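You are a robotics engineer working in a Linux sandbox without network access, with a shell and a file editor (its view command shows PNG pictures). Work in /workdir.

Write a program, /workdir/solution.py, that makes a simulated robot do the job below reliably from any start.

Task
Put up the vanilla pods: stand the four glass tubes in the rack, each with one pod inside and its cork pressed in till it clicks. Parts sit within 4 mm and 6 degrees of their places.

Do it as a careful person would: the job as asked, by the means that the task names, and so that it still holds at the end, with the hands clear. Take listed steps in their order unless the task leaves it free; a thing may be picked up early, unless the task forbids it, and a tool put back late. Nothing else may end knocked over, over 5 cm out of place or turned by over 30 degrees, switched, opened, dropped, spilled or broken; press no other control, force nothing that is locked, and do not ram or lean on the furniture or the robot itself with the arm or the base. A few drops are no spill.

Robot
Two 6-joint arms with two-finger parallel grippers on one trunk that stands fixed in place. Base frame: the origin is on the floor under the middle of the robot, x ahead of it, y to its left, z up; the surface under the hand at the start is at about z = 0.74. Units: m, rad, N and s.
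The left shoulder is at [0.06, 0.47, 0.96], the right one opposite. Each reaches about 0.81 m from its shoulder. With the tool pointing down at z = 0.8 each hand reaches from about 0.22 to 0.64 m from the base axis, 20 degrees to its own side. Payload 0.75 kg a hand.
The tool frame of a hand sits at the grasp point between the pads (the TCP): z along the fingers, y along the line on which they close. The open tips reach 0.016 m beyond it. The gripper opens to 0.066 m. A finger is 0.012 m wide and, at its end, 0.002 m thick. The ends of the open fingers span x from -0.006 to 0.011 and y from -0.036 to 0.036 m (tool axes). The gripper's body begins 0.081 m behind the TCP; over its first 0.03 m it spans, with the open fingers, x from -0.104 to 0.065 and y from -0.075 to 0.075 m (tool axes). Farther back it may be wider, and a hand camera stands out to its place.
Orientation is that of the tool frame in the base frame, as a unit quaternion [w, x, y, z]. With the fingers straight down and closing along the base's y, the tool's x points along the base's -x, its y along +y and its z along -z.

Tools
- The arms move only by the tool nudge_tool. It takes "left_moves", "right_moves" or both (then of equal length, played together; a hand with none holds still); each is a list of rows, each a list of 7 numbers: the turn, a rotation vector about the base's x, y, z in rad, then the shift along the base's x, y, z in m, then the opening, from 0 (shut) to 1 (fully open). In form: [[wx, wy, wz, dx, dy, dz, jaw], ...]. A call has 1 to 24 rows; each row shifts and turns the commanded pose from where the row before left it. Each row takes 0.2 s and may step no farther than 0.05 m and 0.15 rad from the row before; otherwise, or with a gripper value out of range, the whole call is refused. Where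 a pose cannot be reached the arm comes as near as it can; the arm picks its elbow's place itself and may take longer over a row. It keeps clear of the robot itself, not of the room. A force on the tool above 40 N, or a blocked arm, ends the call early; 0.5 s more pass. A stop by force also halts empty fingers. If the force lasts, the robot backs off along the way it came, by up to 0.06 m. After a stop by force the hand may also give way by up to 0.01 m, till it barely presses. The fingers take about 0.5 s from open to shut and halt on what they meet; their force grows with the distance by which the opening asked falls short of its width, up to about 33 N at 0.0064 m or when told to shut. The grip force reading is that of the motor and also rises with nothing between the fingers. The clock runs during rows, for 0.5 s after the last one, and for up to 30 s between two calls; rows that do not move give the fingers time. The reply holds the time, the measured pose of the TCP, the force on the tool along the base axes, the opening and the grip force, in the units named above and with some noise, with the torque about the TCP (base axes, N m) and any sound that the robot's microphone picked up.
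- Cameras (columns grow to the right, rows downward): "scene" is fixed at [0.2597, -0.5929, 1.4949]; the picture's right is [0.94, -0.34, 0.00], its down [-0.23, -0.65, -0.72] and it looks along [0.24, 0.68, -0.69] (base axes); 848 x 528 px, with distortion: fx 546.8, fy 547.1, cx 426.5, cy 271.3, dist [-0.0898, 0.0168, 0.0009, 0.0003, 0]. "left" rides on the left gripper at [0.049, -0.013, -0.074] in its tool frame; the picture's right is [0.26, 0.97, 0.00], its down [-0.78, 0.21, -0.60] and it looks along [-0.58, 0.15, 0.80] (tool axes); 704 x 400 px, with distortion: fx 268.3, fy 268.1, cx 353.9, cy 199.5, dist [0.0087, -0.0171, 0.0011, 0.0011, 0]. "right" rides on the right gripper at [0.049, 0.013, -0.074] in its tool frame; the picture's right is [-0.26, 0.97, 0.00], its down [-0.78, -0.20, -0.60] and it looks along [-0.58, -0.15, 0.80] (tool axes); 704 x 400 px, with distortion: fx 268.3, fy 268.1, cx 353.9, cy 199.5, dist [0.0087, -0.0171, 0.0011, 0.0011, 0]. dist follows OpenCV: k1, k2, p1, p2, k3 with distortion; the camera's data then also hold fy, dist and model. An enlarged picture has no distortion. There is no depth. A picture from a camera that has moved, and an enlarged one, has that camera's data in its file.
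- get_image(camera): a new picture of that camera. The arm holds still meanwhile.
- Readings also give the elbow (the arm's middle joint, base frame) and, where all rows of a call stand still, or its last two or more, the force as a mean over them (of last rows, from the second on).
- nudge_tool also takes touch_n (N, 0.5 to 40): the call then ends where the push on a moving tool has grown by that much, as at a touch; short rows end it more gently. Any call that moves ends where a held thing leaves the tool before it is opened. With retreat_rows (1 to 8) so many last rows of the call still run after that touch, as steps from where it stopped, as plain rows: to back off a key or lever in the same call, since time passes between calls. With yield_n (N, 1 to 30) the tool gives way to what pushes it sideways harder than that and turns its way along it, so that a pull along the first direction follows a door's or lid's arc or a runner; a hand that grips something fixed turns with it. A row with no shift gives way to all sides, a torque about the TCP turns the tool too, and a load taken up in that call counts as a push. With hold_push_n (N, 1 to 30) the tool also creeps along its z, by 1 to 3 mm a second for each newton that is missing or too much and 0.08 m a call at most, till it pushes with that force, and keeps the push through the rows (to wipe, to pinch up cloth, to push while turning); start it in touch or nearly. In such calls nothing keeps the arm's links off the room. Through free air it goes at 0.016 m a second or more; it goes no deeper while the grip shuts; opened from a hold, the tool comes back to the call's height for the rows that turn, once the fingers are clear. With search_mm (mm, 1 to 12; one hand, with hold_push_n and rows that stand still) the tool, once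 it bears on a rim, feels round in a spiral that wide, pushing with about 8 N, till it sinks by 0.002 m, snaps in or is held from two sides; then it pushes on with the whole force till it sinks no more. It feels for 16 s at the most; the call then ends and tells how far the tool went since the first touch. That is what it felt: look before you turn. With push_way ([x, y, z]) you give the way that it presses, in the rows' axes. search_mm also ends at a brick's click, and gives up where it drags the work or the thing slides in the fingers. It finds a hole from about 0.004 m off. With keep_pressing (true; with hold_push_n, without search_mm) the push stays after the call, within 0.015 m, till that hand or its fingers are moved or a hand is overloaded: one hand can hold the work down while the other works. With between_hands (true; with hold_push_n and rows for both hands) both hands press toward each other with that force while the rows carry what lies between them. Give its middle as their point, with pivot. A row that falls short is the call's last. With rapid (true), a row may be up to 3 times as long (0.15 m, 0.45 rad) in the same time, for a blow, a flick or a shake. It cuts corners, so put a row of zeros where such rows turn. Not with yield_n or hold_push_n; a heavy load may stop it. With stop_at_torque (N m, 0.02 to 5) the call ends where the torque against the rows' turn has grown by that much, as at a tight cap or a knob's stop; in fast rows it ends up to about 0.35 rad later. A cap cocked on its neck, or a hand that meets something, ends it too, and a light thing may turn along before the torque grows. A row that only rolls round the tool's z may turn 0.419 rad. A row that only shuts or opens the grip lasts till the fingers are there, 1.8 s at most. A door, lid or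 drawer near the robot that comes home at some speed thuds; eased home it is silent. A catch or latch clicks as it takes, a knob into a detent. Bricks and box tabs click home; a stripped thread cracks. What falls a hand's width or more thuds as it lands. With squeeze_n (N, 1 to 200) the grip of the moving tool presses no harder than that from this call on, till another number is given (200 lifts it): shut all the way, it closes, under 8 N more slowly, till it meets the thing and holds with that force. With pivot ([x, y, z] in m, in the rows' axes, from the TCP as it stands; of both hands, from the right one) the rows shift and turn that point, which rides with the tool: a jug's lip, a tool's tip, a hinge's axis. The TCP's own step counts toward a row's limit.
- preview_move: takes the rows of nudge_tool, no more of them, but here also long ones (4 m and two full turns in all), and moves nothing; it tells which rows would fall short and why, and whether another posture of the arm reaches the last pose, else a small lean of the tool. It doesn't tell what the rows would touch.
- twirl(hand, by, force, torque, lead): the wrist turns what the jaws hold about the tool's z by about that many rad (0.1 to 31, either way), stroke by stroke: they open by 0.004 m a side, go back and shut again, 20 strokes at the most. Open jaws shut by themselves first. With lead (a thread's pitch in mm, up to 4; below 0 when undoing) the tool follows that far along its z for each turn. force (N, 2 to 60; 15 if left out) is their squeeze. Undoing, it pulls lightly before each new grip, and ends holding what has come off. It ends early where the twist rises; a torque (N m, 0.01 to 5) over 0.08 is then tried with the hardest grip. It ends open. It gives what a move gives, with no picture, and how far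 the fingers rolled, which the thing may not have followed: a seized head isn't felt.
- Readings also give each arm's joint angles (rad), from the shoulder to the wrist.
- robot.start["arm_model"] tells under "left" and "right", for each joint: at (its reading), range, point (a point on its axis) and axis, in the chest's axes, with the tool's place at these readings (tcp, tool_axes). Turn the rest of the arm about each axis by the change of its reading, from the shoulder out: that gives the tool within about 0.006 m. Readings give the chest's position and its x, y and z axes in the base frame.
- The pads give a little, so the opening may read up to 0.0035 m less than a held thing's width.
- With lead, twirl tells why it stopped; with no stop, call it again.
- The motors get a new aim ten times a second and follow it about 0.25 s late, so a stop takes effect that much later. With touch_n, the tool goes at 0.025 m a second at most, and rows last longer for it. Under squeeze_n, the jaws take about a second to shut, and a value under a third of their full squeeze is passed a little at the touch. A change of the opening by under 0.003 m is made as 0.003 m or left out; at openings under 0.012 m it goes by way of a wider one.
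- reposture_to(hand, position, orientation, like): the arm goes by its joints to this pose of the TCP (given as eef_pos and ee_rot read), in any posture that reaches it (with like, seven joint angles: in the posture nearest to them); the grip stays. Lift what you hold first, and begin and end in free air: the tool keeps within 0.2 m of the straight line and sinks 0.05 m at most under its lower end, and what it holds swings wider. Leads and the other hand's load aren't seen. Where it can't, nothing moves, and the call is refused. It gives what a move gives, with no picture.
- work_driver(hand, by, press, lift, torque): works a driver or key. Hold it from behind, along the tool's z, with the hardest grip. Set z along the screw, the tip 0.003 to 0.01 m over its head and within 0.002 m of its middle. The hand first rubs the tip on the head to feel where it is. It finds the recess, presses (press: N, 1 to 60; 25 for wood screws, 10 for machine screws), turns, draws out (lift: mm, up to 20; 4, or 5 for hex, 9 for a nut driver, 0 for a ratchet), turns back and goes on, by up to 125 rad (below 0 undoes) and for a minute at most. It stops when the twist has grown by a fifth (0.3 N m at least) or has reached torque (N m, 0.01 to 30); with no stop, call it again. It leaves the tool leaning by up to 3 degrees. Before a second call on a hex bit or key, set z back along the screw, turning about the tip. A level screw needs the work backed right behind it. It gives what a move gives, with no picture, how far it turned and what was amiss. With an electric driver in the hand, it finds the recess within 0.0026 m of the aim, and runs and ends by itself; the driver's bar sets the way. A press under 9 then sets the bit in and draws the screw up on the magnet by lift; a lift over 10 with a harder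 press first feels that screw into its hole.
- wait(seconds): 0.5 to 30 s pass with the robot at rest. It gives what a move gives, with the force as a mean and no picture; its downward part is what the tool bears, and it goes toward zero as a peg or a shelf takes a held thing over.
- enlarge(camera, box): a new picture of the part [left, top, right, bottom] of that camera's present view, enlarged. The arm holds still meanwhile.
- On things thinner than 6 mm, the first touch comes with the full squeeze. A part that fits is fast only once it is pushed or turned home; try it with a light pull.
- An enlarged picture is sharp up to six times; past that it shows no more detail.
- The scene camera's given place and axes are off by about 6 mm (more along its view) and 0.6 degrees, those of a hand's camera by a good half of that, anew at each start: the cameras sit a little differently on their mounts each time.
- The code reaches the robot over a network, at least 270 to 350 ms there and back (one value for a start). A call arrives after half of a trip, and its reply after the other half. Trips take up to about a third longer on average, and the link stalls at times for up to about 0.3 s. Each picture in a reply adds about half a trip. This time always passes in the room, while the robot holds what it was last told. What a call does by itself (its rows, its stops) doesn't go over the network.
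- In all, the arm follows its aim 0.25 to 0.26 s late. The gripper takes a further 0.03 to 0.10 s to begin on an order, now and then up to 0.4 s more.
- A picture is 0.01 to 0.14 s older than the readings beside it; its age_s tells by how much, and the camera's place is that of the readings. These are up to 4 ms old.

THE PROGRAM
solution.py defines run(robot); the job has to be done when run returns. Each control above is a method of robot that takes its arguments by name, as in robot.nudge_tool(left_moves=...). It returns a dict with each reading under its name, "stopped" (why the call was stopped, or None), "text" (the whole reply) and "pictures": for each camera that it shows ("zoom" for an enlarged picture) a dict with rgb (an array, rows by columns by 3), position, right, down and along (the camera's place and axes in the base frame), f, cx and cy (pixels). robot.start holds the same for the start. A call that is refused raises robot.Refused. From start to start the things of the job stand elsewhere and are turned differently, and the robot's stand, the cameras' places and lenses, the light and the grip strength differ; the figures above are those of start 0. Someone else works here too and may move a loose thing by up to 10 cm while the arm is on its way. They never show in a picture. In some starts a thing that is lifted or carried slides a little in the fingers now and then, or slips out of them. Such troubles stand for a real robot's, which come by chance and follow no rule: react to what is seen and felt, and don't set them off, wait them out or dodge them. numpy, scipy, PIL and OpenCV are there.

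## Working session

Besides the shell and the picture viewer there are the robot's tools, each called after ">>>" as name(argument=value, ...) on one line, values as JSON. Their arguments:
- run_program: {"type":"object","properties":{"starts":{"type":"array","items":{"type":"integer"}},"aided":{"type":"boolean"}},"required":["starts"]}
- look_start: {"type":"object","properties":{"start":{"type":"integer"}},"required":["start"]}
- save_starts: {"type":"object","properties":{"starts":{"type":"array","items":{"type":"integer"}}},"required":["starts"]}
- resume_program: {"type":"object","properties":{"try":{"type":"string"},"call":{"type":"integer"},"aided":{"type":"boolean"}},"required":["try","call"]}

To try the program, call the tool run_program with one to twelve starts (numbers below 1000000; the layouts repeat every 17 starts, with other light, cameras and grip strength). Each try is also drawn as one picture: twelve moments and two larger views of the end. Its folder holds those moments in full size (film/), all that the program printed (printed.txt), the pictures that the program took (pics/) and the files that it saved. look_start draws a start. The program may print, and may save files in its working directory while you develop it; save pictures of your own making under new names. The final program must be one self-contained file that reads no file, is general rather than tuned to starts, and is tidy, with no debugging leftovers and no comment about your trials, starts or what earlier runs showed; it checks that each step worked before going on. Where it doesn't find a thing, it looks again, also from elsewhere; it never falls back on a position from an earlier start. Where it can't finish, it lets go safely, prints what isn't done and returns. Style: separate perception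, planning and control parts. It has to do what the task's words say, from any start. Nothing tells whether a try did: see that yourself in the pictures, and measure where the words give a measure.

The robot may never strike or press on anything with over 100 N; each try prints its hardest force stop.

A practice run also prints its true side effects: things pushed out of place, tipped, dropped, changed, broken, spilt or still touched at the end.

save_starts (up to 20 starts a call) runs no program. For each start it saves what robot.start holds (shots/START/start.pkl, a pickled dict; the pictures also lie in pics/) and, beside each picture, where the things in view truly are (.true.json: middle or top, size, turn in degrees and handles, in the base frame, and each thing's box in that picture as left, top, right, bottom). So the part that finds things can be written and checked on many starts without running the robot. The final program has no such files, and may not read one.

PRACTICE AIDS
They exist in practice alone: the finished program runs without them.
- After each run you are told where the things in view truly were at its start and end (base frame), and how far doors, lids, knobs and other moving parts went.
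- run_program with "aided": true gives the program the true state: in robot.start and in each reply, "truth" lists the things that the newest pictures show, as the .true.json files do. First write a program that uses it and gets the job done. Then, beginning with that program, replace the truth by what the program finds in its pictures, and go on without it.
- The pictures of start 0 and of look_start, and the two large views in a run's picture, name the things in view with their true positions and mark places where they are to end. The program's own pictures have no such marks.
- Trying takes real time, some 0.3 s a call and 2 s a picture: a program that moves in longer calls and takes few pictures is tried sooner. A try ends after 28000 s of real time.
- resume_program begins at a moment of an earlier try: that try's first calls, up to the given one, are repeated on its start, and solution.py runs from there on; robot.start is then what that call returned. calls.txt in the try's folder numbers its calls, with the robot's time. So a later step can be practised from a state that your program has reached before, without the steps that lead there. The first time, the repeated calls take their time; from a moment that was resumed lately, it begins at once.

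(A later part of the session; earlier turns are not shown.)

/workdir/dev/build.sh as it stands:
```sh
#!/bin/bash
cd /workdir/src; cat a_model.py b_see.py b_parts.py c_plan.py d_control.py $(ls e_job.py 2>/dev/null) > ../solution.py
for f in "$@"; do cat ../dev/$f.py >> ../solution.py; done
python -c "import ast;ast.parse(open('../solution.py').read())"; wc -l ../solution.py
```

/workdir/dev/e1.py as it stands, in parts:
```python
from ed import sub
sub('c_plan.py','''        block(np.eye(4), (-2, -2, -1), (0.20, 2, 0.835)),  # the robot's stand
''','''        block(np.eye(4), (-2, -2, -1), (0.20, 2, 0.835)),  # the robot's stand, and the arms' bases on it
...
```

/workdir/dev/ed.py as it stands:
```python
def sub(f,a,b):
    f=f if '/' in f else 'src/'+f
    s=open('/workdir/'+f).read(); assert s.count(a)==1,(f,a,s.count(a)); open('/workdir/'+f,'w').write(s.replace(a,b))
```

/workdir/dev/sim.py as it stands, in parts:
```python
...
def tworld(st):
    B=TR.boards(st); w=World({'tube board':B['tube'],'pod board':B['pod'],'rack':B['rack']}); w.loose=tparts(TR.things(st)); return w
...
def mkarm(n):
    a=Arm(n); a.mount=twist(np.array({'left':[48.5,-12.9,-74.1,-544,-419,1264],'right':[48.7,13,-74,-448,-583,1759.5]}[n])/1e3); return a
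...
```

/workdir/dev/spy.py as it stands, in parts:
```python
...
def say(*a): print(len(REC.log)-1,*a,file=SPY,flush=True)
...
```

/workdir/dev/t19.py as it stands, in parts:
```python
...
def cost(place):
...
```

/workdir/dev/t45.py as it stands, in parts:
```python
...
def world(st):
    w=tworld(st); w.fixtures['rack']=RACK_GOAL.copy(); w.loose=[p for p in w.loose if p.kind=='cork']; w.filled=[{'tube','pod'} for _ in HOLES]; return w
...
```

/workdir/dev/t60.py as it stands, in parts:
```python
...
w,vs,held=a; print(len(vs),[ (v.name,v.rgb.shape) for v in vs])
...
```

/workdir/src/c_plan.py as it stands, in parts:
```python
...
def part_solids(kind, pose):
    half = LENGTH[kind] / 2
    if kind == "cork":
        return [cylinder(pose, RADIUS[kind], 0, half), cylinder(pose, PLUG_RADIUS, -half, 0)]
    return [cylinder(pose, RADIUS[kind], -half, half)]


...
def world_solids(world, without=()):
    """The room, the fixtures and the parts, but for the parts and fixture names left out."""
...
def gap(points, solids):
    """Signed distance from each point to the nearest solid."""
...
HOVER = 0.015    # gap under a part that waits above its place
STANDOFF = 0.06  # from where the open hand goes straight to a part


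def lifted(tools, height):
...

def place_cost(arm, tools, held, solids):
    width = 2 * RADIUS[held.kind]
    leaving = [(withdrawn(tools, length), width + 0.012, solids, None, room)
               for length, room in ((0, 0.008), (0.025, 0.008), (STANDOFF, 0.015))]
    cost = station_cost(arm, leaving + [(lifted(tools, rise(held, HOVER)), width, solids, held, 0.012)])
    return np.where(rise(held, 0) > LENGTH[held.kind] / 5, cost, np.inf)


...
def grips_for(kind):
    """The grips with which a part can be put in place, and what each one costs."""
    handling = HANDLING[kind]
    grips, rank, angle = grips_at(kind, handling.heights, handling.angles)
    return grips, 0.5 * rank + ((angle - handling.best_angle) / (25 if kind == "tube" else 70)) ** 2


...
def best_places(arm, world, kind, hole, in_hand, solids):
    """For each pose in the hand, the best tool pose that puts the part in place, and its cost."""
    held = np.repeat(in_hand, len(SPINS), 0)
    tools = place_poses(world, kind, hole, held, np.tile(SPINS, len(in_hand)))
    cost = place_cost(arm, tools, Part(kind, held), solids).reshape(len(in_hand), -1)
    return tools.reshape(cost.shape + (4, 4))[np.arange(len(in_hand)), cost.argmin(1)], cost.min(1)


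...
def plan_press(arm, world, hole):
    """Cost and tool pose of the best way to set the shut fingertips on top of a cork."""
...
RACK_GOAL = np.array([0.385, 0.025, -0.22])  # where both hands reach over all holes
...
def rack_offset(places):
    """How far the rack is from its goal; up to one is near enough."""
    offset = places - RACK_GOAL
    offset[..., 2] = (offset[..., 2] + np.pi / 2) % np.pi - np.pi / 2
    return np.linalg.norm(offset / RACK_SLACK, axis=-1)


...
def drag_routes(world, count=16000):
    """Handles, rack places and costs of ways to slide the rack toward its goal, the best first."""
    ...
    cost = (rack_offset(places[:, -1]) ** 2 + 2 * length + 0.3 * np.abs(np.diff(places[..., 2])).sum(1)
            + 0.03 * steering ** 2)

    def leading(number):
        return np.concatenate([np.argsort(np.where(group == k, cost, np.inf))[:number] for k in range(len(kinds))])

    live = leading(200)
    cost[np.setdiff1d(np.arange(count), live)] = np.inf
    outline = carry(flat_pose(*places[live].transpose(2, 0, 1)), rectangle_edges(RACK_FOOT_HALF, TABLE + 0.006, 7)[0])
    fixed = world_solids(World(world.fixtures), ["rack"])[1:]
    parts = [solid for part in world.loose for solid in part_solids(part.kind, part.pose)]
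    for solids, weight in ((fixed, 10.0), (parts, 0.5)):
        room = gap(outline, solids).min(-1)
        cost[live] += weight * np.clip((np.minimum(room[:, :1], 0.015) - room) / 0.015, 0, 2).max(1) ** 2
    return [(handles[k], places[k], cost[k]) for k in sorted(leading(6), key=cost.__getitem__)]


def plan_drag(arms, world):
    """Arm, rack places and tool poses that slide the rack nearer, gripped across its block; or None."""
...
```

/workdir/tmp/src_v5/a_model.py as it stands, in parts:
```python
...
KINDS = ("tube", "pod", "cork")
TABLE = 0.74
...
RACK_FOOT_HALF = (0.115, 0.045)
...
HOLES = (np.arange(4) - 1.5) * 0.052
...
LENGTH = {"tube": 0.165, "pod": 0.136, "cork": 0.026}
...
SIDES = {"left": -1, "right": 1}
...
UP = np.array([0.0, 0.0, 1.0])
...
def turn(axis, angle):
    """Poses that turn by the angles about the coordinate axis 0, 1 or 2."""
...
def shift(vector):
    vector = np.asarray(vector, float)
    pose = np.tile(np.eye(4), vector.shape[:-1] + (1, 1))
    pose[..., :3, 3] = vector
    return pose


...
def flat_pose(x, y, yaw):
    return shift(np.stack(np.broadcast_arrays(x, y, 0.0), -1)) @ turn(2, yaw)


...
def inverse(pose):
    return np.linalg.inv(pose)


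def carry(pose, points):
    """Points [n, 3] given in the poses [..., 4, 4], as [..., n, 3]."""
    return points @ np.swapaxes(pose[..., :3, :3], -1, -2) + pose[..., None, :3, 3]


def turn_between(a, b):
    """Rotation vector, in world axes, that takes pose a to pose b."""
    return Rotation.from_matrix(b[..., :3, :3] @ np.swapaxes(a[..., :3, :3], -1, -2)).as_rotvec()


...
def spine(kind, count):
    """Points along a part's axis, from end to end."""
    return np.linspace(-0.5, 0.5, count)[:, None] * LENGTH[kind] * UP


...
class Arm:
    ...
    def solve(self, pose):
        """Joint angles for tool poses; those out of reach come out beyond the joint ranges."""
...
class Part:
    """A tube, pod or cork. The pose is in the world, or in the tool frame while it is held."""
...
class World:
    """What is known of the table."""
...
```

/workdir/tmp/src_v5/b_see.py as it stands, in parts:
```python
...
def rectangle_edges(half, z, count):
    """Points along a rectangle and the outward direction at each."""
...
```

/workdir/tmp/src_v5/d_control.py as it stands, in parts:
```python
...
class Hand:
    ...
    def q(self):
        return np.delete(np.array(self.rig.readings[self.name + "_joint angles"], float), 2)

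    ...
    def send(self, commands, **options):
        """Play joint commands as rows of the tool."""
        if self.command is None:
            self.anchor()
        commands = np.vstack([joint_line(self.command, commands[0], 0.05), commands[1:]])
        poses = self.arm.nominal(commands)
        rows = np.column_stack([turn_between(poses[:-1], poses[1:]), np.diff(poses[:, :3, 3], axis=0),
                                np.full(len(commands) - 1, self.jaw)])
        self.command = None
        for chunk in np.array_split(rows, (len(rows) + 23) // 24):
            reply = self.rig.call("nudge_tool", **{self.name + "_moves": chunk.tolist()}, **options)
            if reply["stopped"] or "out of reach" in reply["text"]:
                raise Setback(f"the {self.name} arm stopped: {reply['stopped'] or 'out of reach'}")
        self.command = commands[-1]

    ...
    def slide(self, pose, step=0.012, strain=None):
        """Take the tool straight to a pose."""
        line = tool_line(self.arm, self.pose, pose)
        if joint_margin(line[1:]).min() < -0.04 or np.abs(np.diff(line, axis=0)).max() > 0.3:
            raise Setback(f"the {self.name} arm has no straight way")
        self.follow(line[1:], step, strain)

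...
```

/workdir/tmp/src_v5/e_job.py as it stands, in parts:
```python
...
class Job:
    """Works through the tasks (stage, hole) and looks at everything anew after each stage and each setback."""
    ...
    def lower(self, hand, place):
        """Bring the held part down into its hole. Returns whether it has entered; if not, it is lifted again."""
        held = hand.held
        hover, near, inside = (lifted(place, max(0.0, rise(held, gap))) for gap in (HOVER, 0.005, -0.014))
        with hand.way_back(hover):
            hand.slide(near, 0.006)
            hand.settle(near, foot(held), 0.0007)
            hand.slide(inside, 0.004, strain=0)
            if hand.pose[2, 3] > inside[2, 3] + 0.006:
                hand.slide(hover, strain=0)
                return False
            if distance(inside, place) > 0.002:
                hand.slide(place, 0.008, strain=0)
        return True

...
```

```bash
cd /workdir; cat src/a_model.py; cat dev/spy.py; cat dev/t74.py; cat dev/t76.py
```

```text
"""Put up the vanilla pods: tubes into the rack, a pod into each tube, a cork on top.

The program has five parts: models (shapes and kinematics), perception (pictures
to poses), planning (poses to paths), control (paths to robot calls) and the job.
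All poses are 4 x 4 matrices in one world frame, whose plane z = TABLE is the
table top. The z axis of a part points the way that is up once it is in place.
"""
import collections
import contextlib
import functools
import itertools
from dataclasses import dataclass, field

import cv2
import numpy as np
from scipy.spatial.distance import cdist
from scipy.spatial.transform import Rotation

# =============================================================================
# Models: dimensions, frames, kinematics
# =============================================================================

KINDS = ("tube", "pod", "cork")
TABLE = 0.74
BOARD_TOP = TABLE + 0.008
RACK_TOP = TABLE + 0.058
BOARD_HALF = {"tube board": (0.110, 0.125), "pod board": (0.125, 0.110)}
RACK_FOOT_HALF = (0.115, 0.045)
RACK_BLOCK_HALF = (0.107, 0.030)
HOLES = (np.arange(4) - 1.5) * 0.052
RINGS = np.column_stack([np.full(4, -0.09), HOLES, np.full(4, TABLE + 0.022)])  # tops of the corks' rings
HOLE_RADIUS = 0.0148
HOLE_FLOOR = TABLE + 0.0175
LENGTH = {"tube": 0.165, "pod": 0.136, "cork": 0.026}
RADIUS = {"tube": 0.012, "pod": 0.004, "cork": 0.014}
LABEL = (0.0435, 0.0615)
PLUG_RADIUS = 0.009
CORK_TILTS = (0, 64, 90, 180)  # degrees at which a cork rests on a flat top
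POD_BOW = 0.0035
POD_PROFILE = ((-0.068, -0.058, -0.045, 0.035, 0.045, 0.055, 0.068),    # heights
               (0.0013, 0.0029, 0.0033, 0.0033, 0.0023, 0.0016, 0.0013))  # radii
MOUTH = HOLE_FLOOR + LENGTH["tube"]
SEAT = {"tube": HOLE_FLOOR + LENGTH["tube"] / 2,
        "pod": HOLE_FLOOR + 0.002 + LENGTH["pod"] / 2,
        "cork": MOUTH + 0.0015}

SIDES = {"left": -1, "right": 1}
UPPER_ARM, FOREARM, HAND_LENGTH = np.hypot(0.3, 0.06), 0.3, 0.1995
ELBOW_BEND = np.arctan2(0.06, 0.3)
# Used joint ranges: they keep off the stops, the stretched elbow and the straight wrist.
JOINT_LOW = np.array([-1.9, -1.6, 0.48, -2.88, 0.30, -2.88])
JOINT_HIGH = np.array([1.9, 1.195, 2.90, 2.88, 2.05, 2.88])
FULL_OPENING = 0.066
PAD_X = 0.003
FINGERTIP = np.array([PAD_X, 0.0, 0.016])
UP = np.array([0.0, 0.0, 1.0])
SPINS = np.radians(np.arange(0, 360, 7.5))


def unit(v):
    return v / np.maximum(np.linalg.norm(v, axis=-1, keepdims=True), 1e-12)


def turn(axis, angle):
    """Poses that turn by the angles about the coordinate axis 0, 1 or 2."""
    angle = np.asarray(angle, float)
    pose = np.tile(np.eye(4), angle.shape + (1, 1))
    i, j = (axis + 1) % 3, (axis + 2) % 3
    pose[..., i, i] = pose[..., j, j] = np.cos(angle)
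    pose[..., j, i] = np.sin(angle)
    pose[..., i, j] = -np.sin(angle)
    return pose


def shift(vector):
    vector = np.asarray(vector, float)
    pose = np.tile(np.eye(4), vector.shape[:-1] + (1, 1))
    pose[..., :3, 3] = vector
    return pose


def twist(values):
    """Poses from rows of a shift and a rotation vector."""
    values = np.asarray(values, float)
    pose = shift(values[..., :3])
    pose[..., :3, :3] = Rotation.from_rotvec(values[..., 3:]).as_matrix()
    return pose


def flat_pose(x, y, yaw):
    return shift(np.stack(np.broadcast_arrays(x, y, 0.0), -1)) @ turn(2, yaw)


def axis_pose(origin, axis):
    """Poses with the given z axis and a level y axis."""
    axis = unit(np.asarray(axis, float))
    return (shift(origin) @ turn(2, np.arctan2(axis[..., 1], axis[..., 0]))
            @ turn(1, np.arccos(np.clip(axis[..., 2], -1, 1))))


def inverse(pose):
    return np.linalg.inv(pose)


def carry(pose, points):
    """Points [n, 3] given in the poses [..., 4, 4], as [..., n, 3]."""
    return points @ np.swapaxes(pose[..., :3, :3], -1, -2) + pose[..., None, :3, 3]


def turn_between(a, b):
    """Rotation vector, in world axes, that takes pose a to pose b."""
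    return Rotation.from_matrix(b[..., :3, :3] @ np.swapaxes(a[..., :3, :3], -1, -2)).as_rotvec()


def distance(a, b):
    return float(np.linalg.norm(a[:3, 3] - b[:3, 3]))


def least_motion(pose, goal):
    """The motion that gives a pose the origin and the z axis of a goal, with the least turn."""
    normal = np.cross(pose[:3, 2], goal[:3, 2])
    angle = np.arctan2(np.linalg.norm(normal), pose[:3, 2] @ goal[:3, 2])
    return twist(np.r_[goal[:3, 3], angle * unit(normal)]) @ shift(-pose[:3, 3])


def grid(*axes):
    """All combinations of the values, as one column per argument."""
    return [column.ravel() for column in np.meshgrid(*axes, indexing="ij")]


def box_points(xs, ys, zs):
    return np.stack(grid(xs, ys, zs), -1)


def spine(kind, count):
    """Points along a part's axis, from end to end."""
    return np.linspace(-0.5, 0.5, count)[:, None] * LENGTH[kind] * UP


def pod_bow(heights):
    """How far a pod's spine lies off its axis, along its y."""
    return POD_BOW * (0.5 - (2 * heights / LENGTH["pod"]) ** 2)


def finger_slice(side, opening, z):
    """Corners of a finger's cross-section at the height z of the tool frame."""
    levels = [-0.078, -0.06, -0.05, -0.04, 0.016]
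    low = np.interp(z, levels, [-0.028, -0.028, -0.028, -0.025, -0.002])
    high = np.interp(z, levels, [0.022, 0.025, 0.026, 0.022, 0.008])
    thick = np.interp(z, levels, [0.026, 0.027, 0.026, 0.023, 0.002])
    return box_points([low, (low + high) / 2, high], side * (opening / 2 + np.array([0, thick])), [z])


def hand_pieces(opening):
    """The hand as point sets in the tool frame: fingers, rail, both cameras, motor."""
    levels = [0.016, 0.008, 0.0, -0.01, -0.024, -0.04, -0.052, -0.078]
    fingers = [np.vstack([finger_slice(side, opening, z) for z in levels]) for side in (-1, 1)]
    return fingers + [
        box_points([-0.03, 0.0, 0.026], np.linspace(-0.078, 0.078, 9), [-0.078, -0.108]),
        box_points([0.035, 0.05, 0.066], [-0.024, 0.0, 0.024], [-0.076, -0.1]),
        box_points([-0.05, -0.075, -0.1, -0.122], [-0.024, 0.0, 0.024], [-0.096, -0.12, -0.145]),
        box_points([-0.032, 0.0, 0.03], [-0.025, 0.025], [-0.12, -0.15, -0.18])]


class Arm:
    """Kinematics of one arm. Joint angles are as read; poses are corrected by `errors`."""

    ERROR_SPREAD = [0.01] * 3 + [0.04] * 3 + [0.004] * 3 + [0.003] * 3 + [0.006] * 3

    def __init__(self, name):
        self.name, self.side = name, SIDES[name]
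        self.shoulder = np.array([0.06, -0.47 * self.side, 0.96])
        self.errors = np.zeros(15)  # joint offsets, shift of the base, twist of the camera
        self.mount = np.eye(4)      # nominal pose of the camera in the tool frame
        self.cast = np.zeros(3)     # of the camera's colours

    def links(self, q):
        """Nominal poses of the elbow, the wrist and the tool."""
        upper = shift(self.shoulder) @ turn(2, self.side * q[..., 0]) @ turn(1, q[..., 1] + ELBOW_BEND)
        elbow = upper @ shift(UPPER_ARM * UP) @ turn(1, q[..., 2] - ELBOW_BEND)
        wrist = elbow @ shift(FOREARM * UP) @ turn(2, self.side * q[..., 3])
        tool = wrist @ turn(1, q[..., 4]) @ turn(2, self.side * q[..., 5]) @ shift(HAND_LENGTH * UP)
        return elbow, wrist, tool

    def nominal(self, q):
        return self.links(q)[2]

    def tool(self, q):
        return shift(self.errors[6:9]) @ self.nominal(q + self.errors[:6])

    def slopes(self, q, point):
        """Jacobian of a point of the tool frame: its shift and turn for each joint."""
        now, moved = self.tool(q), self.tool(q + 1e-5 * np.eye(6))
        return 1e5 * np.hstack([(carry(moved, point[None]) - carry(now, point[None]))[:, 0],
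                                turn_between(now, moved)]).T

    def camera_in_tool(self):
        return self.mount @ twist(self.errors[9:])

    def corrected(self, reported, q):
        """True pose of the hand's camera, from the reported one."""
        return self.tool(q) @ inverse(self.nominal(q)) @ reported @ twist(self.errors[9:])

    def pieces(self, q, opening):
        """The arm as convex point sets in the world."""
        tool, bones = self.tool(q), self.bones(q)
        fingers = hand_pieces(opening)
        hand = [finger[6 * k:6 * k + 12] for finger in fingers[:2] for k in range(7)] + fingers[2:]
        joints = [a + share * (b - a) for a, b in zip(bones, bones[1:]) for share in (0, 0.33, 0.67)] + [bones[-1]]
        radii = (0.045, 0.05, 0.062, 0.07, 0.045, 0.045, 0.045)
        balls = [joint + radius * unit(box_points(*[(-1, 0, 1)] * 3)) for joint, radius in zip(joints, radii)]
        return [carry(tool, piece) for piece in hand] + [np.vstack(pair) for pair in zip(balls, balls[1:])]

    def solve(self, pose):
        """Joint angles for tool poses; those out of reach come out beyond the joint ranges."""
        wrist = pose[..., :3, 3] - HAND_LENGTH * pose[..., :3, 2] - self.shoulder - self.errors[6:9]
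        cosine = ((wrist ** 2).sum(-1) - UPPER_ARM ** 2 - FOREARM ** 2) / (2 * UPPER_ARM * FOREARM)
        bend = np.arccos(np.clip(cosine, -1, 1))
        yaw = np.arctan2(wrist[..., 1], wrist[..., 0])
        pitch = (np.arctan2(np.hypot(wrist[..., 0], wrist[..., 1]), wrist[..., 2])
                 - np.arctan2(FOREARM * np.sin(bend), UPPER_ARM + FOREARM * np.cos(bend)))
        rest = turn(1, -pitch - bend) @ turn(2, -yaw) @ pose
        return np.stack([self.side * yaw, pitch - ELBOW_BEND, bend + ELBOW_BEND,
                         self.side * np.arctan2(rest[..., 1, 2], rest[..., 0, 2]),
                         np.arccos(np.clip(rest[..., 2, 2], -1, 1)),
                         self.side * np.arctan2(rest[..., 2, 1], -rest[..., 2, 0])], -1) - self.errors[:6]

    def bones(self, q):
        """Shoulder, elbow and wrist points [..., 3, 3]."""
        elbow, wrist, _ = self.links(q + self.errors[:6])
        shoulder = np.broadcast_to(self.shoulder, elbow.shape[:-2] + (3,))
        return np.stack([shoulder, elbow[..., :3, 3], wrist[..., :3, 3]], -2) + self.errors[6:9]


def joint_margin(q):
    return np.minimum(q - JOINT_LOW, JOINT_HIGH - q).min(-1)


@dataclass(eq=False)
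class Part:
    """A tube, pod or cork. The pose is in the world, or in the tool frame while it is held."""
    kind: str
    pose: np.ndarray
    score: float = 0.0


def surround(part, margin):
    """Corners of a box round a part."""
    wide, long = RADIUS[part.kind] + margin, LENGTH[part.kind] / 2 + margin
    return carry(part.pose, box_points([-wide, wide], [-wide, wide], [-long, long]))


def foot(part):
    """The end of a part that enters first."""
    return carry(part.pose, spine(part.kind, 2))[0]


def within(points, area):
    """Whether points lie over an area, which is given by its corners."""
    return ((area.min(0) < points) & (points < area.max(0)))[..., :2].all(-1)


def end_distance(part, pose):
    """How far the ends of a part are from where they would be at another pose."""
    ends = spine(part.kind, 2)
    return float(np.linalg.norm(carry(part.pose, ends) - carry(pose, ends), axis=1).max())


@dataclass
class World:
    """What is known of the table."""
    fixtures: dict = field(default_factory=dict)  # boards and rack: name -> (x, y, yaw)
    loose: list = field(default_factory=list)
    filled: list = field(default_factory=lambda: [set() for _ in HOLES])  # kinds in each hole, and "click"
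    misses: list = field(default_factory=list)  # tool poses at which a part could not be taken
    doubted: list = field(default_factory=list)  # parts that were out of reach, or not there on a closer look

    def seat(self, kind, hole):
        """Pose of a part that is in place."""
        return flat_pose(*self.fixtures["rack"]) @ shift([HOLES[hole], 0, SEAT[kind]])

    def column(self, hole, heights):
        """Points above a hole."""
        return self.seat("tube", hole)[:3, 3] * [1, 1, 0] + np.outer(heights, UP)


# ---- dev: notes on every perception call and job step
import copy
KN={'glass tube':'tube','whole vanilla pod':'pod','cork':'cork'}
CAP=12; G=np.eye(4); SPY=open('spy.txt','w')
def say(*a): print(len(REC.log)-1,*a,file=SPY,flush=True)
def mm(v): return '['+' '.join('%.1f'%x for x in np.asarray(v)*1e3)+']'
_look=Rig.look
def look(self,name,points=None):
    v=_look(self,name,points)
    if v is not None: v.truth=self.readings.get('truth'); v.call=len(REC.log)-1; v.name=name
    return v
Rig.look=look
def t_all(views):
    out=[]
    for v in views[::-1]:
        for t in v.truth or []:
            if not any(o['name']==t['name'] and np.linalg.norm(np.subtract(o['centre'],t['centre']))<.004 for o in out): out.append(t)
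    return out
def t_near(views,name,pos):
    T=[(carry(G,np.array([t['centre']]))[0],t) for t in t_all(views) if KN.get(t['name'],t['name'])==name]
    return min(T,key=lambda e:np.linalg.norm(e[0]-pos)) if T else (None,None)
def err(views,kind,pose):
    c,t=t_near(views,kind,pose[:3,3]); tilt='%.0f'%np.degrees(np.arccos(np.clip(pose[2,2],-1,1)))
    return 'at'+mm(pose[:3,3])+' tilt '+tilt if c is None else 'err'+mm(pose[:3,3]-c)+' tilt %s/%s'%(tilt,t['tilt'])
def plain(a):
    if isinstance(a,View): return ('view',a.call,a.pose.copy())
    if isinstance(a,Part): return ('part',a.kind,a.pose.copy(),a.score)
    if isinstance(a,World): return ('world',copy.deepcopy(a.fixtures),[plain(p) for p in a.loose],copy.deepcopy(a.filled),copy.deepcopy(a.misses))
    if isinstance(a,Hand): return a.name
    if isinstance(a,(list,tuple)): return [plain(b) for b in a]
    if callable(a): return None
    return copy.deepcopy(a)
def spied(name,tell):
    f=globals()[name]
    def g(*a,**k):
        before=plain(a); r=f(*a,**k); REC.note('see',name,before,plain(r),plain(a)); tell(r,before,*a); return r
    globals()[name]=g
def t_cal(r,b,views,fixtures):
    global G
    T={t['name']:t for t in t_all(views)}; names={'rack':'tube rack','tube board':'tube board','pod board':'pod board'}
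    if all(n in T for n in names.values()):
        A=np.array([T[names[n]]['centre'][:2] for n in fixtures]); B=np.array([fixtures[n][:2] for n in fixtures]); a=A-A.mean(0); b=B-B.mean(0)
        yaw=np.arctan2((a[:,0]*b[:,1]-a[:,1]*b[:,0]).sum(),(a*b).sum()); G=flat_pose(*B.mean(0),yaw)@flat_pose(*-A.mean(0),0)
    REC.note('G',G); say('  calibrate',r,mm(G[:2,3]))
spied('calibrate',t_cal)
def t_world(r,b,w,views,held):
    c,t=t_near(views,'tube rack',np.zeros(3)); rk=w.fixtures['rack']
    say('  world rack',rk.round(3),'' if c is None else mm(rk[:2]-c[:2]),'|'.join(''.join(s[0] if s!='click' else '!' for s in STAGES if s in f) for f in w.filled))
    for k in KINDS:
        if any(p.kind==k for p in w.loose): say('   ',k,'; '.join('%.2f %s'%(p.score,err(views,k,p.pose)) for p in w.loose if p.kind==k))
spied('update_world',t_world)
def t_cont(r,b,views,w,h):
    if not(r or w.filled[h]): return
    vs=views; t,c=(fit_seated(vs,k,w.seat(k,h)) for k in('tube','cork'))
    say('    hole',h,'tube %.2f cork %.2f'%(t.score,c.score),'shadow',['%s %.2f'%(v.name[0],s) for v in vs for s in [pod_shadow(v,t.pose)] if s is not None])
spied('find_contents',t_cont)
spied('follow_fixture',lambda r,b,v,n,p: r is p or say('  moved',n,(r-p).round(3)))
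spied('refit_rack',lambda r,b,v,p: say('  rack',None if r is None else mm(r-p)))
spied('refit_loose',lambda r,b,v,p,f: say('  near',p.kind,None if r is None else '%.2f moved %.1f %s'%(r.score,1e3*end_distance(p,r.pose),err(v,p.kind,r.pose))))
def t_reg(r,b,v,at):
    c=at[:3,3] if at.ndim==2 else np.r_[at[:2],RACK_TOP]; w=c-v.pose[:3,3]
    say('   reg',v.name,r,mm(carry(v.pose@inverse(b[0][2]),c[None])[0]-c),'head %.0f'%np.degrees(np.arctan2(w[1],w[0])))
spied('register_on_rack',t_reg); spied('register_on_tube',t_reg)
def t_held(r,b,views,held,tool):
    if r is None: return say('  held None')
    W=tool@r.pose; rel=''
    if held.kind!='tube':
        c,t=t_near(views,'tube',W[:3,3])
        if c is not None: s=min((JOB.world.seat('tube',h) for h in range(4)),key=lambda s:distance(s,W))[:3,3]; rel='tube off '+mm(s-c)
    say('  held %s %.2f foot moved'%(held.kind,r.score),mm(carry(tool,(foot(r)-foot(held))[None])[0]-tool[:3,3]),err(views,held.kind,W),rel)
spied('refit_held',t_held)
def stepped(name,f):
    def g(self,*a,**k):
        global JOB
        JOB=self; args=[x.name if isinstance(x,Hand) else x for x in a if isinstance(x,(Hand,int,str))]
        REC.note('job',name,args,time.process_time())
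        if name in('choose','draw_rack','survey','lay_down','put_in','press'): REC.note('state',name,plain(self.world),[plain(h.held) for h in self.hands],[h.q for h in self.hands])
        if name not in('lower','let_go','choose'): say(name,*args,'t=%.0f cpu=%.0f'%(self.rig.readings['t'],time.process_time()))
        try: r=f(self,*a,**k)
        except Setback as s:
            if not hasattr(s,'told'): s.told=say('SETBACK in',name,s)
            if sum(self.setbacks.values())>=CAP: raise RuntimeError('dev cap')
            REC.save(); raise
        if name=='calibrate': REC.note('cal',{h.name:h.arm.errors.copy() for h in self.hands},self.rig.scene.errors.copy(),copy.deepcopy(self.world.fixtures),{h.name:h.arm.mount for h in self.hands},[x.cast for x in [self.rig.scene]+[h.arm for h in self.hands]])
        if name=='lower': say('  lower',r,mm((a[0].pose-a[1])[:3,3]))
        if name=='choose': say('  chose',r[0].name,mm(r[1].pose[:3,3]),'lean %.0f angle %.0f'%tuple(np.degrees(np.arccos([-r[2][2,2],-r[2][:3,2]@r[1].pose[:3,2]]))))
        if name=='fetch': say('  width',*['%.1f'%(1e3*h.opening) for h in self.hands if h.held])
        if name in('survey','put_in'): REC.save()
        return r
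    return g
for _n in ('calibrate','survey','search','draw_rack','choose','fetch','lay_down','lower','press','put_in','wind_up'): setattr(Job,_n,stepped(_n,getattr(Job,_n)))
_settle=Hand.settle
def settle(self,pose,point=np.zeros(3),tolerance=.001):
    n=len(REC.log); e0=(carry(self.pose,point[None])-carry(pose,point[None]))[0]; _settle(self,pose,point,tolerance)
    REC.note('settle',len(REC.log)-n,tolerance,e0,(carry(self.pose,point[None])-carry(pose,point[None]))[0],turn_between(pose,self.pose))
Hand.settle=settle
_call=Rig.call
def call(self,tool,**k):
    r=_call(self,tool,**k)
    for l in r['text'].splitlines():
        if l.startswith(('heard','stopped')): say('   ',l[:100],np.round(r.get('left_ft_force',0)),np.round(r.get('right_ft_force',0)))
    return r
Rig.call=call
from show import *
for run in sys.argv[1:]:
    log,notes,arms,sc=cal(run); T=[]; G=[n[2] for n in notes if n[1]=='G'][-1]
    for n,kw,r in log[::-1][:60]:
        if not isinstance(r,str):
            for t in r.get('truth') or []:
                if not any(o['name']==t['name'] and np.linalg.norm(np.subtract(o['centre'],t['centre']))<.015 for o in T): T.append(t)
    tubes=[t for t in T if t['name']=='glass tube' and t['centre'][2]>.83]; pods=[t for t in T if t['name']=='whole vanilla pod' and t['centre'][2]>.82]
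    for n in notes:
        if n[1]=='job' and n[2]=='lower':
            s=[m for m in notes if m[1]=='see' and m[2]=='refit_held' and m[0]<=n[0]][-1]
            if s[4] is None or s[4][1]!='pod': continue
            h=n[3][0]; i=next(i for i in range(n[0]+1,len(log)) if log[i][0]=='nudge_tool' and log[i][1][h+'_moves'][0][6]>0)
            W=arms[h].tool(j6(log[i-1][2],h))@s[4][2]; st=[m for m in notes if m[1]=='state' and m[0]<=n[0]][-1]; w=unplain(st[3],run,log,arms,sc)
            seat=min((w.seat('tube',k)[:3,3] for k in range(4)),key=lambda c:np.linalg.norm((c-W[:3,3])[:2]))
            t=min(tubes,key=lambda t:np.linalg.norm((t['centre']-seat)[:2])); p=min(pods,key=lambda t:np.linalg.norm((t['centre']-seat)[:2])); off=np.subtract(p['centre'],t['centre'])[:2]
            y=unit(W[:2,1]); e=carry(W,spine('pod',2))[:,:2]-seat[:2]; d=np.array([np.cos(np.radians(p['yaw'])),np.sin(np.radians(p['yaw']))])
            print(run,i,'belly %4.0f yaw %4.0f off dir %4.0f size %.1f tilt %s'%(np.degrees(np.arctan2(y[1],y[0])),p['yaw'],np.degrees(np.arctan2(off[1],off[0])),1e3*np.linalg.norm(off),p['tilt']),'foot,top along yaw',(1e3*e@d).round(1),'drop %.0f'%(1e3*(W[2,3]-.83)),'y.tool %.2f'%s[4][2][1,1])
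from show import *
def cmds(log,ds,dr):
    C={}; out=[]
    for name,kw,r in log:
        if name=='reposture_to' and not isinstance(r,str):
            T=shift(kw['position']); T[:3,:3]=TR.quatR(np.array(kw['orientation'])); C[kw['hand']]=T
        if name=='nudge_tool' and not isinstance(r,str):
            for h in SIDES:
                for row in kw.get(h+'_moves',[]):
                    T=C[h].copy(); T[:3,:3]=Rotation.from_rotvec(np.round(row[:3],dr)).as_matrix()@T[:3,:3]; T[:3,3]+=np.round(row[3:6],ds); C[h]=T
        out.append(dict(C))
    return out
for run in sys.argv[1:]:
    log,notes,arms,sc=cal(run)
    for ds,dr in ((9,9),(4,4),(4,3),(5,5),(3,3)):
        C=cmds(log,ds,dr); s=''
        for h in SIDES:
            I=[i for i,(n,kw,r) in enumerate(log) if n=='nudge_tool' and h+'_moves' in kw and not isinstance(r,str)]
            D=np.array([np.r_[(C[i][h]-T)[:3,3],turn_between(T,C[i][h])] for i in I for T in [arms[h].nominal(j6(log[i][2],h)+Hand.SAG)]])*1e3
            s+=' %s %s'%(h[0],np.median(D[-80:],0).round(1))
        print(run,ds,dr,s)
```

```bash
cd /workdir; cp -r src tmp/src_v6; cd dev; cat ed.py; cat > e80.py <<'EOF'
from ed import sub
sub('d_control.py','''        rows = np.column_stack([turn_between(poses[:-1], poses[1:]), np.diff(poses[:, :3, 3], axis=0),
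                                np.full(len(commands) - 1, self.jaw)])
''','''        turned = np.cumsum(np.vstack([np.zeros(3), turn_between(poses[:-1], poses[1:])]), axis=0)
        # The robot reads four decimals; rounding the running sums keeps the errors from adding up.
        steps = np.diff(np.column_stack([turned, poses[:, :3, 3]]).round(4), axis=0)
        rows = np.column_stack([steps, np.full(len(steps), self.jaw)])
''')
sub('c_plan.py','''    outline = carry(flat_pose(*places[live].transpose(2, 0, 1)), rectangle_edges(RACK_FOOT_HALF, TABLE + 0.006, 7)[0])
    fixed = world_solids(World(world.fixtures), ["rack"])[1:]
    parts = [solid for part in world.loose for solid in part_solids(part.kind, part.pose)]
    for solids, weight in ((fixed, 10.0), (parts, 0.5)):
        room = gap(outline, solids).min(-1)
        cost[live] += weight * np.clip((np.minimum(room[:, :1], 0.015) - room) / 0.015, 0, 2).max(1) ** 2
''','''    poses = flat_pose(*places[live].transpose(2, 0, 1))
    fixed = world_solids(World(world.fixtures), ["rack"])[1:]
    parts = [solid for part in world.loose for solid in part_solids(part.kind, part.pose)]
    for solids, level, weight in ((fixed, TABLE - 0.05, 10.0), (parts, TABLE + 0.006, 0.5)):
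        room = gap(carry(poses, rectangle_edges(RACK_FOOT_HALF, level, 13)[0]), solids).min(-1)
        cost[live] += weight * np.clip((np.minimum(room[:, :1], 0.02) - room) / 0.02, 0, 2).max(1) ** 2
''')
EOF
python e80.py; cat t42.py; grep -n "def rectangle_edges" -A12 ../src/b_see.py; ls t*.py | tr '\n' ' '; grep -l plan_drag *.py
```

```text
def sub(f,a,b):
    f=f if '/' in f else 'src/'+f
    s=open('/workdir/'+f).read(); assert s.count(a)==1,(f,a,s.count(a)); open('/workdir/'+f,'w').write(s.replace(a,b))
from sim import *
arms=[mkarm(n) for n in SIDES]
def choose(w,kind,hole):
    pairs=[(a,p) for a in arms for p in w.loose if p.kind==kind]
    for planner in (plan_transfer,plan_relay):
        plans=[planner(a,w,p,hole) for a,p in pairs]
        if any(np.isfinite(c) for c,_ in plans):
            b=np.argmin([c for c,_ in plans]); return *pairs[b],plans[b][1],planner,plans[b][0]
def tilt(p): return np.degrees(np.arccos(np.clip(p.pose[2,2],-1,1)))
def do(w,kind,hole):
    out=''
    for _ in range(4):
        r=choose(w,kind,hole)
        if r is None: return out+'FAIL'+str([(p.pose[:3,3].round(3).tolist(),int(tilt(p))) for p in w.loose if p.kind==kind])
        a,p,pick,pl,c=r; w.loose.remove(p); g=inverse(in_fingers(pick,p)); pad=carry(g,np.array([[PAD_X,0,0]]))[0]
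        out+='%s%d:%.1f(tip%.0f)'%(a.name[0],tilt(p),c,1e3*(carry(pick,finger_slice(1,0,.016))[:,2].min()-TABLE))
        if pl is plan_transfer: w.filled[hole].add(kind); return out
        t,c=plan_laying(a,w,kind,g[None],hole); q=Part(kind,t[0]@inverse(g),.6); q.pose[2,3]=TABLE+(.0033 if kind=='pod' else RADIUS[kind]); w.loose.append(q); out+='>'
    return out+'LOOP'
if __name__=='__main__':
  for st in map(int,sys.argv[1:]):
    t0=time.time(); w=tworld(st); w.fixtures['rack']=RACK_GOAL.copy(); w.loose=[p for p in w.loose if p.kind=='cork']
    for p in w.loose: p.score=.6
    w.filled=[{'tube','pod'} for _ in HOLES]
    print(st,len(w.loose),' | '.join(do(w,'cork',h) for h in (3,2,1,0)),'%.0fs'%(time.time()-t0),flush=True)
92:def rectangle_edges(half, z, count):
93-    """Points along a rectangle and the outward direction at each."""
94-    along = np.linspace(-0.9, 0.9, count)
95-    points, outward = [], []
96-    for axis, sign in itertools.product((0, 1), (-1, 1)):
97-        side = np.zeros((count, 3))
98-        side[:, axis], side[:, 1 - axis], side[:, 2] = sign * half[axis], along * half[1 - axis], z
99-        points.append(side)
100-        outward.append(np.tile(sign * np.eye(3)[axis], (count, 1)))
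101-    return np.vstack(points), np.vstack(outward)
102-
103-
104-def circle(count):
t1.py t10.py t11.py t12.py t13.py t14.py t15.py t16.py t17.py t18.py t19.py t2.py t20.py t21.py t22.py t23.py t24.py t25.py t26.py t27.py t28.py t29.py t3.py t30.py t31.py t32.py t33.py t34.py t35.py t36.py t37.py t38.py t39.py t4.py t40.py t41.py t42.py t43.py t44.py t45.py t46.py t47.py t48.py t49.py t5.py t50.py t51.py t52.py t53.py t54.py t55.py t56.py t57.py t58.py t59.py t6.py t60.py t61.py t62.py t63.py t64.py t65.py t66.py t67.py t68.py t69.py t7.py t70.py t71.py t72.py t73.py t74.py t75.py t76.py t8.py t9.py trouble.py truth.py t20.py
t46.py
t60.py
```

```bash
cd /workdir/dev; cat t60.py; cat sim.py | head -40; ./build.sh >/dev/null; cat > t80.py <<'EOF'
from sim import *
arms=[mkarm(n) for n in SIDES]
def dense(places,level):
    a,b=RACK_FOOT_HALF; s=np.linspace(-1,1,41)
    P=np.vstack([np.column_stack([s*a,np.full(41,k*b),np.full(41,level)]) for k in(-1,1)]+[np.column_stack([np.full(41,k*a),s*b,np.full(41,level)]) for k in(-1,1)])
    return carry(flat_pose(*places.T),P)
for st in map(int,sys.argv[1:]):
    t0=time.time(); w=tworld(st); out=''
    fixed=world_solids(World(w.fixtures),['rack'])[1:]
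    for k in range(6):
        if rack_offset(w.fixtures['rack'].copy())<=1: break
        p=plan_drag(arms,w)
        if p is None: out+=' none'; break
        arm,places,tools=p; room=gap(dense(places,TABLE-.05),fixed).min(-1); q=arm.solve(tools)
        out+=' | %s room %.0f>%.0f len %.0f el %.2f off %.1f'%(arm.name[0],1e3*room[0],1e3*room.min(),1e3*np.linalg.norm(np.diff(places[:,:2],axis=0),axis=1).sum(),q[:,2].min(),rack_offset(places[-1].copy()))
        w.fixtures['rack']=places[-1]
    print(st,out,'%.0fs'%(time.time()-t0),flush=True)
EOF
(python t80.py 0 1 2 3 4 5 6 7 8 > /tmp/a.txt &  python t80.py 9 10 11 12 13 14 15 16 > /tmp/b.txt; wait); cat /tmp/a.txt /tmp/b.txt
```

```text
from show import *
import tracemalloc,resource
def peak(name,f):
    tracemalloc.start(); t0=time.time(); r=f(); c,p=tracemalloc.get_traced_memory(); tracemalloc.stop(); print(name,'cur %.0f peak %.0f MB  %.0fs rss %.0f'%(c/1e6,p/1e6,time.time()-t0,resource.getrusage(0).ru_maxrss/1e3),flush=True); return r
run='020_start40'; log,notes,arms,sc=cal(run)
print('rss',resource.getrusage(0).ru_maxrss/1e3)
c,a,r=next(cases(run,'update_world',calls=[490]))
w,vs,held=a; print(len(vs),[ (v.name,v.rgb.shape) for v in vs])
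peak('update',lambda: update_world(w,vs,held)); print([list(v.maps) for v in vs])
rnd=np.random.default_rng(0)
for area in SURVEY_AREAS[1:5]:
    peak('views',lambda: plan_views(arms['left'],j6(reading(log,490),'left'),area,world_solids(w),1.0,rnd))
peak('pick',lambda: plan_pick(list(arms.values()),w,[p for p in w.loose if p.kind=='cork'],0))
w.fixtures['rack']=np.array([.6,.07,0.]); peak('drag',lambda: plan_drag(list(arms.values()),w))
c,a,r=next(cases(run,'refit_held')); peak('held',lambda: refit_held(*a))
c,a,r=next(cases(run,'calibrate')); peak('fix',lambda: find_fixtures(a[0])); peak('cal',lambda: calibrate(*a))
import sys,time,os
sys.path.insert(0,'/workdir/dev')
import truth as TR, pickle
for f in ('a_model','b_see','b_parts','c_plan','d_control','e_job'):
    if os.path.exists(f'/workdir/src/{f}.py'): exec(compile(open(f'/workdir/src/{f}.py').read(),f,'exec'))
np.set_printoptions(precision=4,suppress=True,linewidth=170)
KN={'glass tube':'tube','whole vanilla pod':'pod','cork':'cork'}
def tparts(T):
    out=[]
    for t in T:
        if t['name'] in KN and not any(np.linalg.norm(p.pose[:3,3]-t['centre'])<.003 and p.kind==KN[t['name']] for p in out): out.append(Part(KN[t['name']],axis_pose(t['centre'],TR.axis(t))))
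    return out
def tworld(st):
    B=TR.boards(st); w=World({'tube board':B['tube'],'pod board':B['pod'],'rack':B['rack']}); w.loose=tparts(TR.things(st)); return w
def desc(T): 
    z=T[:3,2]; return 'lean %3.0f head %4.0f xup %4.1f ytilt %3.0f'%(np.degrees(np.arccos(-z[2])),np.degrees(np.arctan2(z[1],z[0])),T[2,0],np.degrees(np.arcsin(T[2,1])))
def mkarm(n):
    a=Arm(n); a.mount=twist(np.array({'left':[48.5,-12.9,-74.1,-544,-419,1264],'right':[48.7,13,-74,-448,-583,1759.5]}[n])/1e3); return a
def load(run):
    d=f'/workdir/runs/{run}'; log,notes=pickle.load(open(d+'/log.pkl','rb')); return log,notes
def picture(run,log,i,name='zoom'):
    import glob
    fs=sorted(glob.glob(f'/workdir/runs/{run}/pics/*_zoom.png'),key=lambda f:int(os.path.basename(f).split('_')[0])); k=sum(1 for l in log[:i] if l[0]=='enlarge' and not isinstance(l[2],str))
    p=dict(log[i][2]['pictures'][name]); p['rgb']=cv2.imread(fs[k] if name=='zoom' else f'/workdir/runs/{run}/pics/000_{name}.png')[...,::-1]; return p
def j6(r,h): return np.delete(np.array(r[h+'_joint angles']),2)
def getview(run,log,i,arms,scene):
    r=reading(log,i); c=log[i][1]['camera']; bl=[(arms[h],j6(r,h),r[h+'_gripper_width']) for h in SIDES]
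    v=View(picture(run,log,i),scene if c=='scene' else arms[c],None if c=='scene' else j6(r,c),bl); v.name=c; v.call=i; v.truth=log[i][2].get('truth'); return v
def sheet(ims,cols,w,name='a'):
    h=int(w*.6); ims=[cv2.resize(np.ascontiguousarray(i[...,::-1]),(w,h),interpolation=cv2.INTER_AREA) for i in ims]; ims+=[ims[0]*0]*(-len(ims)%cols)
    cv2.imwrite(f'/workdir/tmp/{name}.png',np.vstack([np.hstack(ims[i:i+cols]) for i in range(0,len(ims),cols)]))

def reading(log,i):
    while isinstance(log[i][2],str) or 'left_joint angles' not in log[i][2]: i-=1
    return log[i][2]
def commands(log):
    C={}; out=[]
    for name,kw,r in log:
        if name=='reposture_to' and not isinstance(r,str):
            T=shift(kw['position']); T[:3,:3]=TR.quatR(np.array(kw['orientation'])); C[kw['hand']]=T
0  | l room 26>17 len 235 el 1.13 off 0.5 3s
1  | r room 41>41 len 177 el 0.78 off 0.3 3s
2  | l room 42>42 len 172 el 0.98 off 0.2 3s
3  | r room 24>6 len 164 el 0.86 off 3.0 | l room 33>33 len 92 el 1.19 off 0.1 5s
4  | r room 16>16 len 156 el 0.93 off 0.1 3s
5  | r room 45>28 len 164 el 0.71 off 0.1 3s
6  | r room 46>46 len 184 el 0.74 off 0.5 3s
7  | l room 7>7 len 237 el 0.84 off 0.3 3s
8  | l room 29>27 len 210 el 0.88 off 0.1 1s
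9  | l room 36>16 len 239 el 0.74 off 0.5 3s
10  | l room 31>23 len 224 el 1.11 off 0.3 3s
11  | l room 30>30 len 155 el 1.00 off 0.2 3s
12  | l room 34>22 len 145 el 0.91 off 0.4 3s
13  | l room 28>28 len 206 el 0.90 off 0.3 3s
14  | l room 46>21 len 228 el 1.25 off 1.6 none 5s
15  | r room 40>40 len 168 el 0.91 off 0.4 3s
16  | r room 38>38 len 183 el 0.95 off 0.2 3s
```

```bash
cd /workdir/dev; cat > t81.py <<'EOF'
from sim import *
arms=[mkarm(n) for n in SIDES]
def reach(w):
    out=''
    for kind in KINDS:
        w2=World(w.fixtures,[],[set(KINDS[:KINDS.index(kind)]) for _ in HOLES])
        g,c=grips_for(kind)
        out+=' '+kind+':'
        for h in range(4):
            out+=' '+'/'.join('%.1f'%(c+best_places(a,w2,kind,h,inverse(g),world_solids(w2))[1]).min() for a in arms)
    w2=World(w.fixtures,[],[set(KINDS) for _ in HOLES])
    return out+' press '+' '.join('/'.join('%.1f'%plan_press(a,w2,h)[0] for a in arms) for h in range(4))
for st in map(int,sys.argv[1:]):
    w=tworld(st); print({k:v.round(3) for k,v in w.fixtures.items()})
    p=plan_drag(arms,w); w.fixtures['rack']=p[1][-1]; print(p[1][-1].round(3),reach(w))
    print([ (round(h,3),pl[-1].round(3).tolist(),round(c,1)) for h,pl,c in drag_routes(w)[:5]])
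    w.fixtures['rack']=RACK_GOAL.copy(); print(reach(w))
EOF
python t81.py 14; grep -n "draw_rack\|world rack\|moved pod" ../runs/022_start65/spy.txt | head -20
```

```text
{'tube board': array([ 0.602,  0.469, -0.039]), 'pod board': array([ 0.545, -0.094,  0.141]), 'rack': array([ 0.547,  0.227, -2.915])}
[ 0.392  0.067 -3.044]  tube: 0.1/0.3 0.1/0.2 0.1/0.2 0.1/0.2 pod: 0.0/0.1 0.0/0.0 0.0/0.0 0.0/0.0 cork: 0.0/0.2 0.0/0.1 0.0/0.0 0.0/0.0 press 0.4/2.1 0.2/1.3 0.1/0.9 0.0/0.5
[(np.float64(0.092), [0.386, 0.069, -3.11], np.float64(2.1)), (np.float64(0.092), [0.378, 0.069, -3.108], np.float64(2.2)), (np.float64(0.092), [0.382, 0.068, -3.105], np.float64(2.2)), (np.float64(0.092), [0.382, 0.071, -3.139], np.float64(2.2)), (np.float64(0.092), [0.389, 0.069, -3.098], np.float64(2.2))]
 tube: 0.1/0.1 0.1/0.2 0.1/0.2 0.2/0.2 pod: 0.0/0.0 0.0/0.0 0.0/0.0 0.0/0.0 cork: 0.0/0.0 0.0/0.0 0.0/0.0 0.0/0.0 press 0.1/0.4 0.1/0.5 0.4/0.6 0.8/1.1
5:70   world rack [0.545 0.231 0.227]  |||
9:70 draw_rack t=159 cpu=28
14:108   world rack [0.403 0.08  0.168]  |||
18:108 draw_rack t=254 cpu=49
23:145   world rack [ 0.381  0.061 -0.008]  |||
27:145 draw_rack t=341 cpu=67
30:174   moved pod board [ 0.009 -0.048  0.148]
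32:181   world rack [ 0.378  0.025 -0.269]  |||
86:345   world rack [ 0.378  0.024 -0.267]  t|t|t|t
124:459   world rack [ 0.378  0.024 -0.266]  t|t|tp|tp
132:481   moved pod board [-0.002  0.001  0.009]
138:494   world rack [ 0.378  0.024 -0.266]  t|t|tp|tp
170:599   world rack [ 0.378  0.024 -0.266]  t|tp|tp|tp
179:630   world rack [ 0.378  0.024 -0.267]  t|tp|tp|tp
200:684   world rack [ 0.378  0.024 -0.267]  tp|tp|tp|tp
223:743   world rack [ 0.378  0.024 -0.266]  tp|tp|tp|tpc
264:865   world rack [ 0.378  0.024 -0.267]  tpc|tpc|tpc|tpc
279:932   world rack [ 0.378  0.024 -0.268]  tpc!|tpc!|tpc!|tpc!
```

```bash
cd /workdir/dev; cat > e81.py <<'EOF'
from ed import sub
sub('c_plan.py','''STANDOFF = 0.06  # from where the open hand goes straight to a part
''','''STANDOFF = 0.06  # from where the open hand goes straight to a part
POD_CANT = 0.035
''')
sub('c_plan.py','''def place_cost(arm, tools, held, solids):''','''def canted(tool, pod):
    """A tool pose that swings a pod's foot away from its bow. It tips toward the bow, and so ends in the middle."""
    top = pod.pose @ shift(LENGTH["pod"] / 2 * UP)
    return tool @ top @ turn(0, -POD_CANT) @ inverse(top)


def place_cost(arm, tools, held, solids):''')
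sub('e_job.py','''                hand.slide(place, 0.008, strain=0)
        return True''','''                hand.slide(canted(place, held) if held.kind == "pod" else place, 0.008, strain=0)
        return True''')
EOF
python e81.py; cat > cant.py <<'EOF'


_put=Job.put_in
def put_in(self,hand,hole):
    global POD_CANT
    POD_CANT=(0.02,0.03,0.04,0.05)[hole]; say('  cant',POD_CANT); return _put(self,hand,hole)
Job.put_in=put_in
EOF
python - <<'EOF'
from sim import *
p=Part('pod',turn(1,1.3)); T=inverse(p.pose)
print(carry(canted(T,p)@p.pose,spine('pod',2)))
EOF
./build.sh spy cant rec; cat rec.py
```

```text
[[-0.     -0.0048 -0.0679]
 [-0.      0.      0.068 ]]
2471 ../solution.py


# ---- dev harness
import pickle,time,traceback
class Recorder:
    def __init__(s,robot): s._r=robot; s.start=robot.start; s.Refused=robot.Refused; s.log=[('start',{},s.strip(robot.start))]; s.notes=[]
    def strip(s,r):
        r=dict(r)
        if 'pictures' in r: r['pictures']={k:{**{a:b for a,b in p.items() if a!='rgb'},'shape':p['rgb'].shape} for k,p in r['pictures'].items()}
        return r
    def __getattr__(s,name):
        def f(**kw):
            try: r=getattr(s._r,name)(**kw)
            except s.Refused as e: s.log.append((name,kw,str(e))); raise
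            s.log.append((name,kw,s.strip(r))); return r
        return f
    def note(s,*a): s.notes.append((len(s.log)-1,)+a)
    def save(s): pickle.dump((s.log,s.notes),open('log.pkl','wb'))
_run=run
def run(robot):
    global REC
    REC=Recorder(robot)
    try: _run(REC)
    except Exception: traceback.print_exc()
    REC.save()
```

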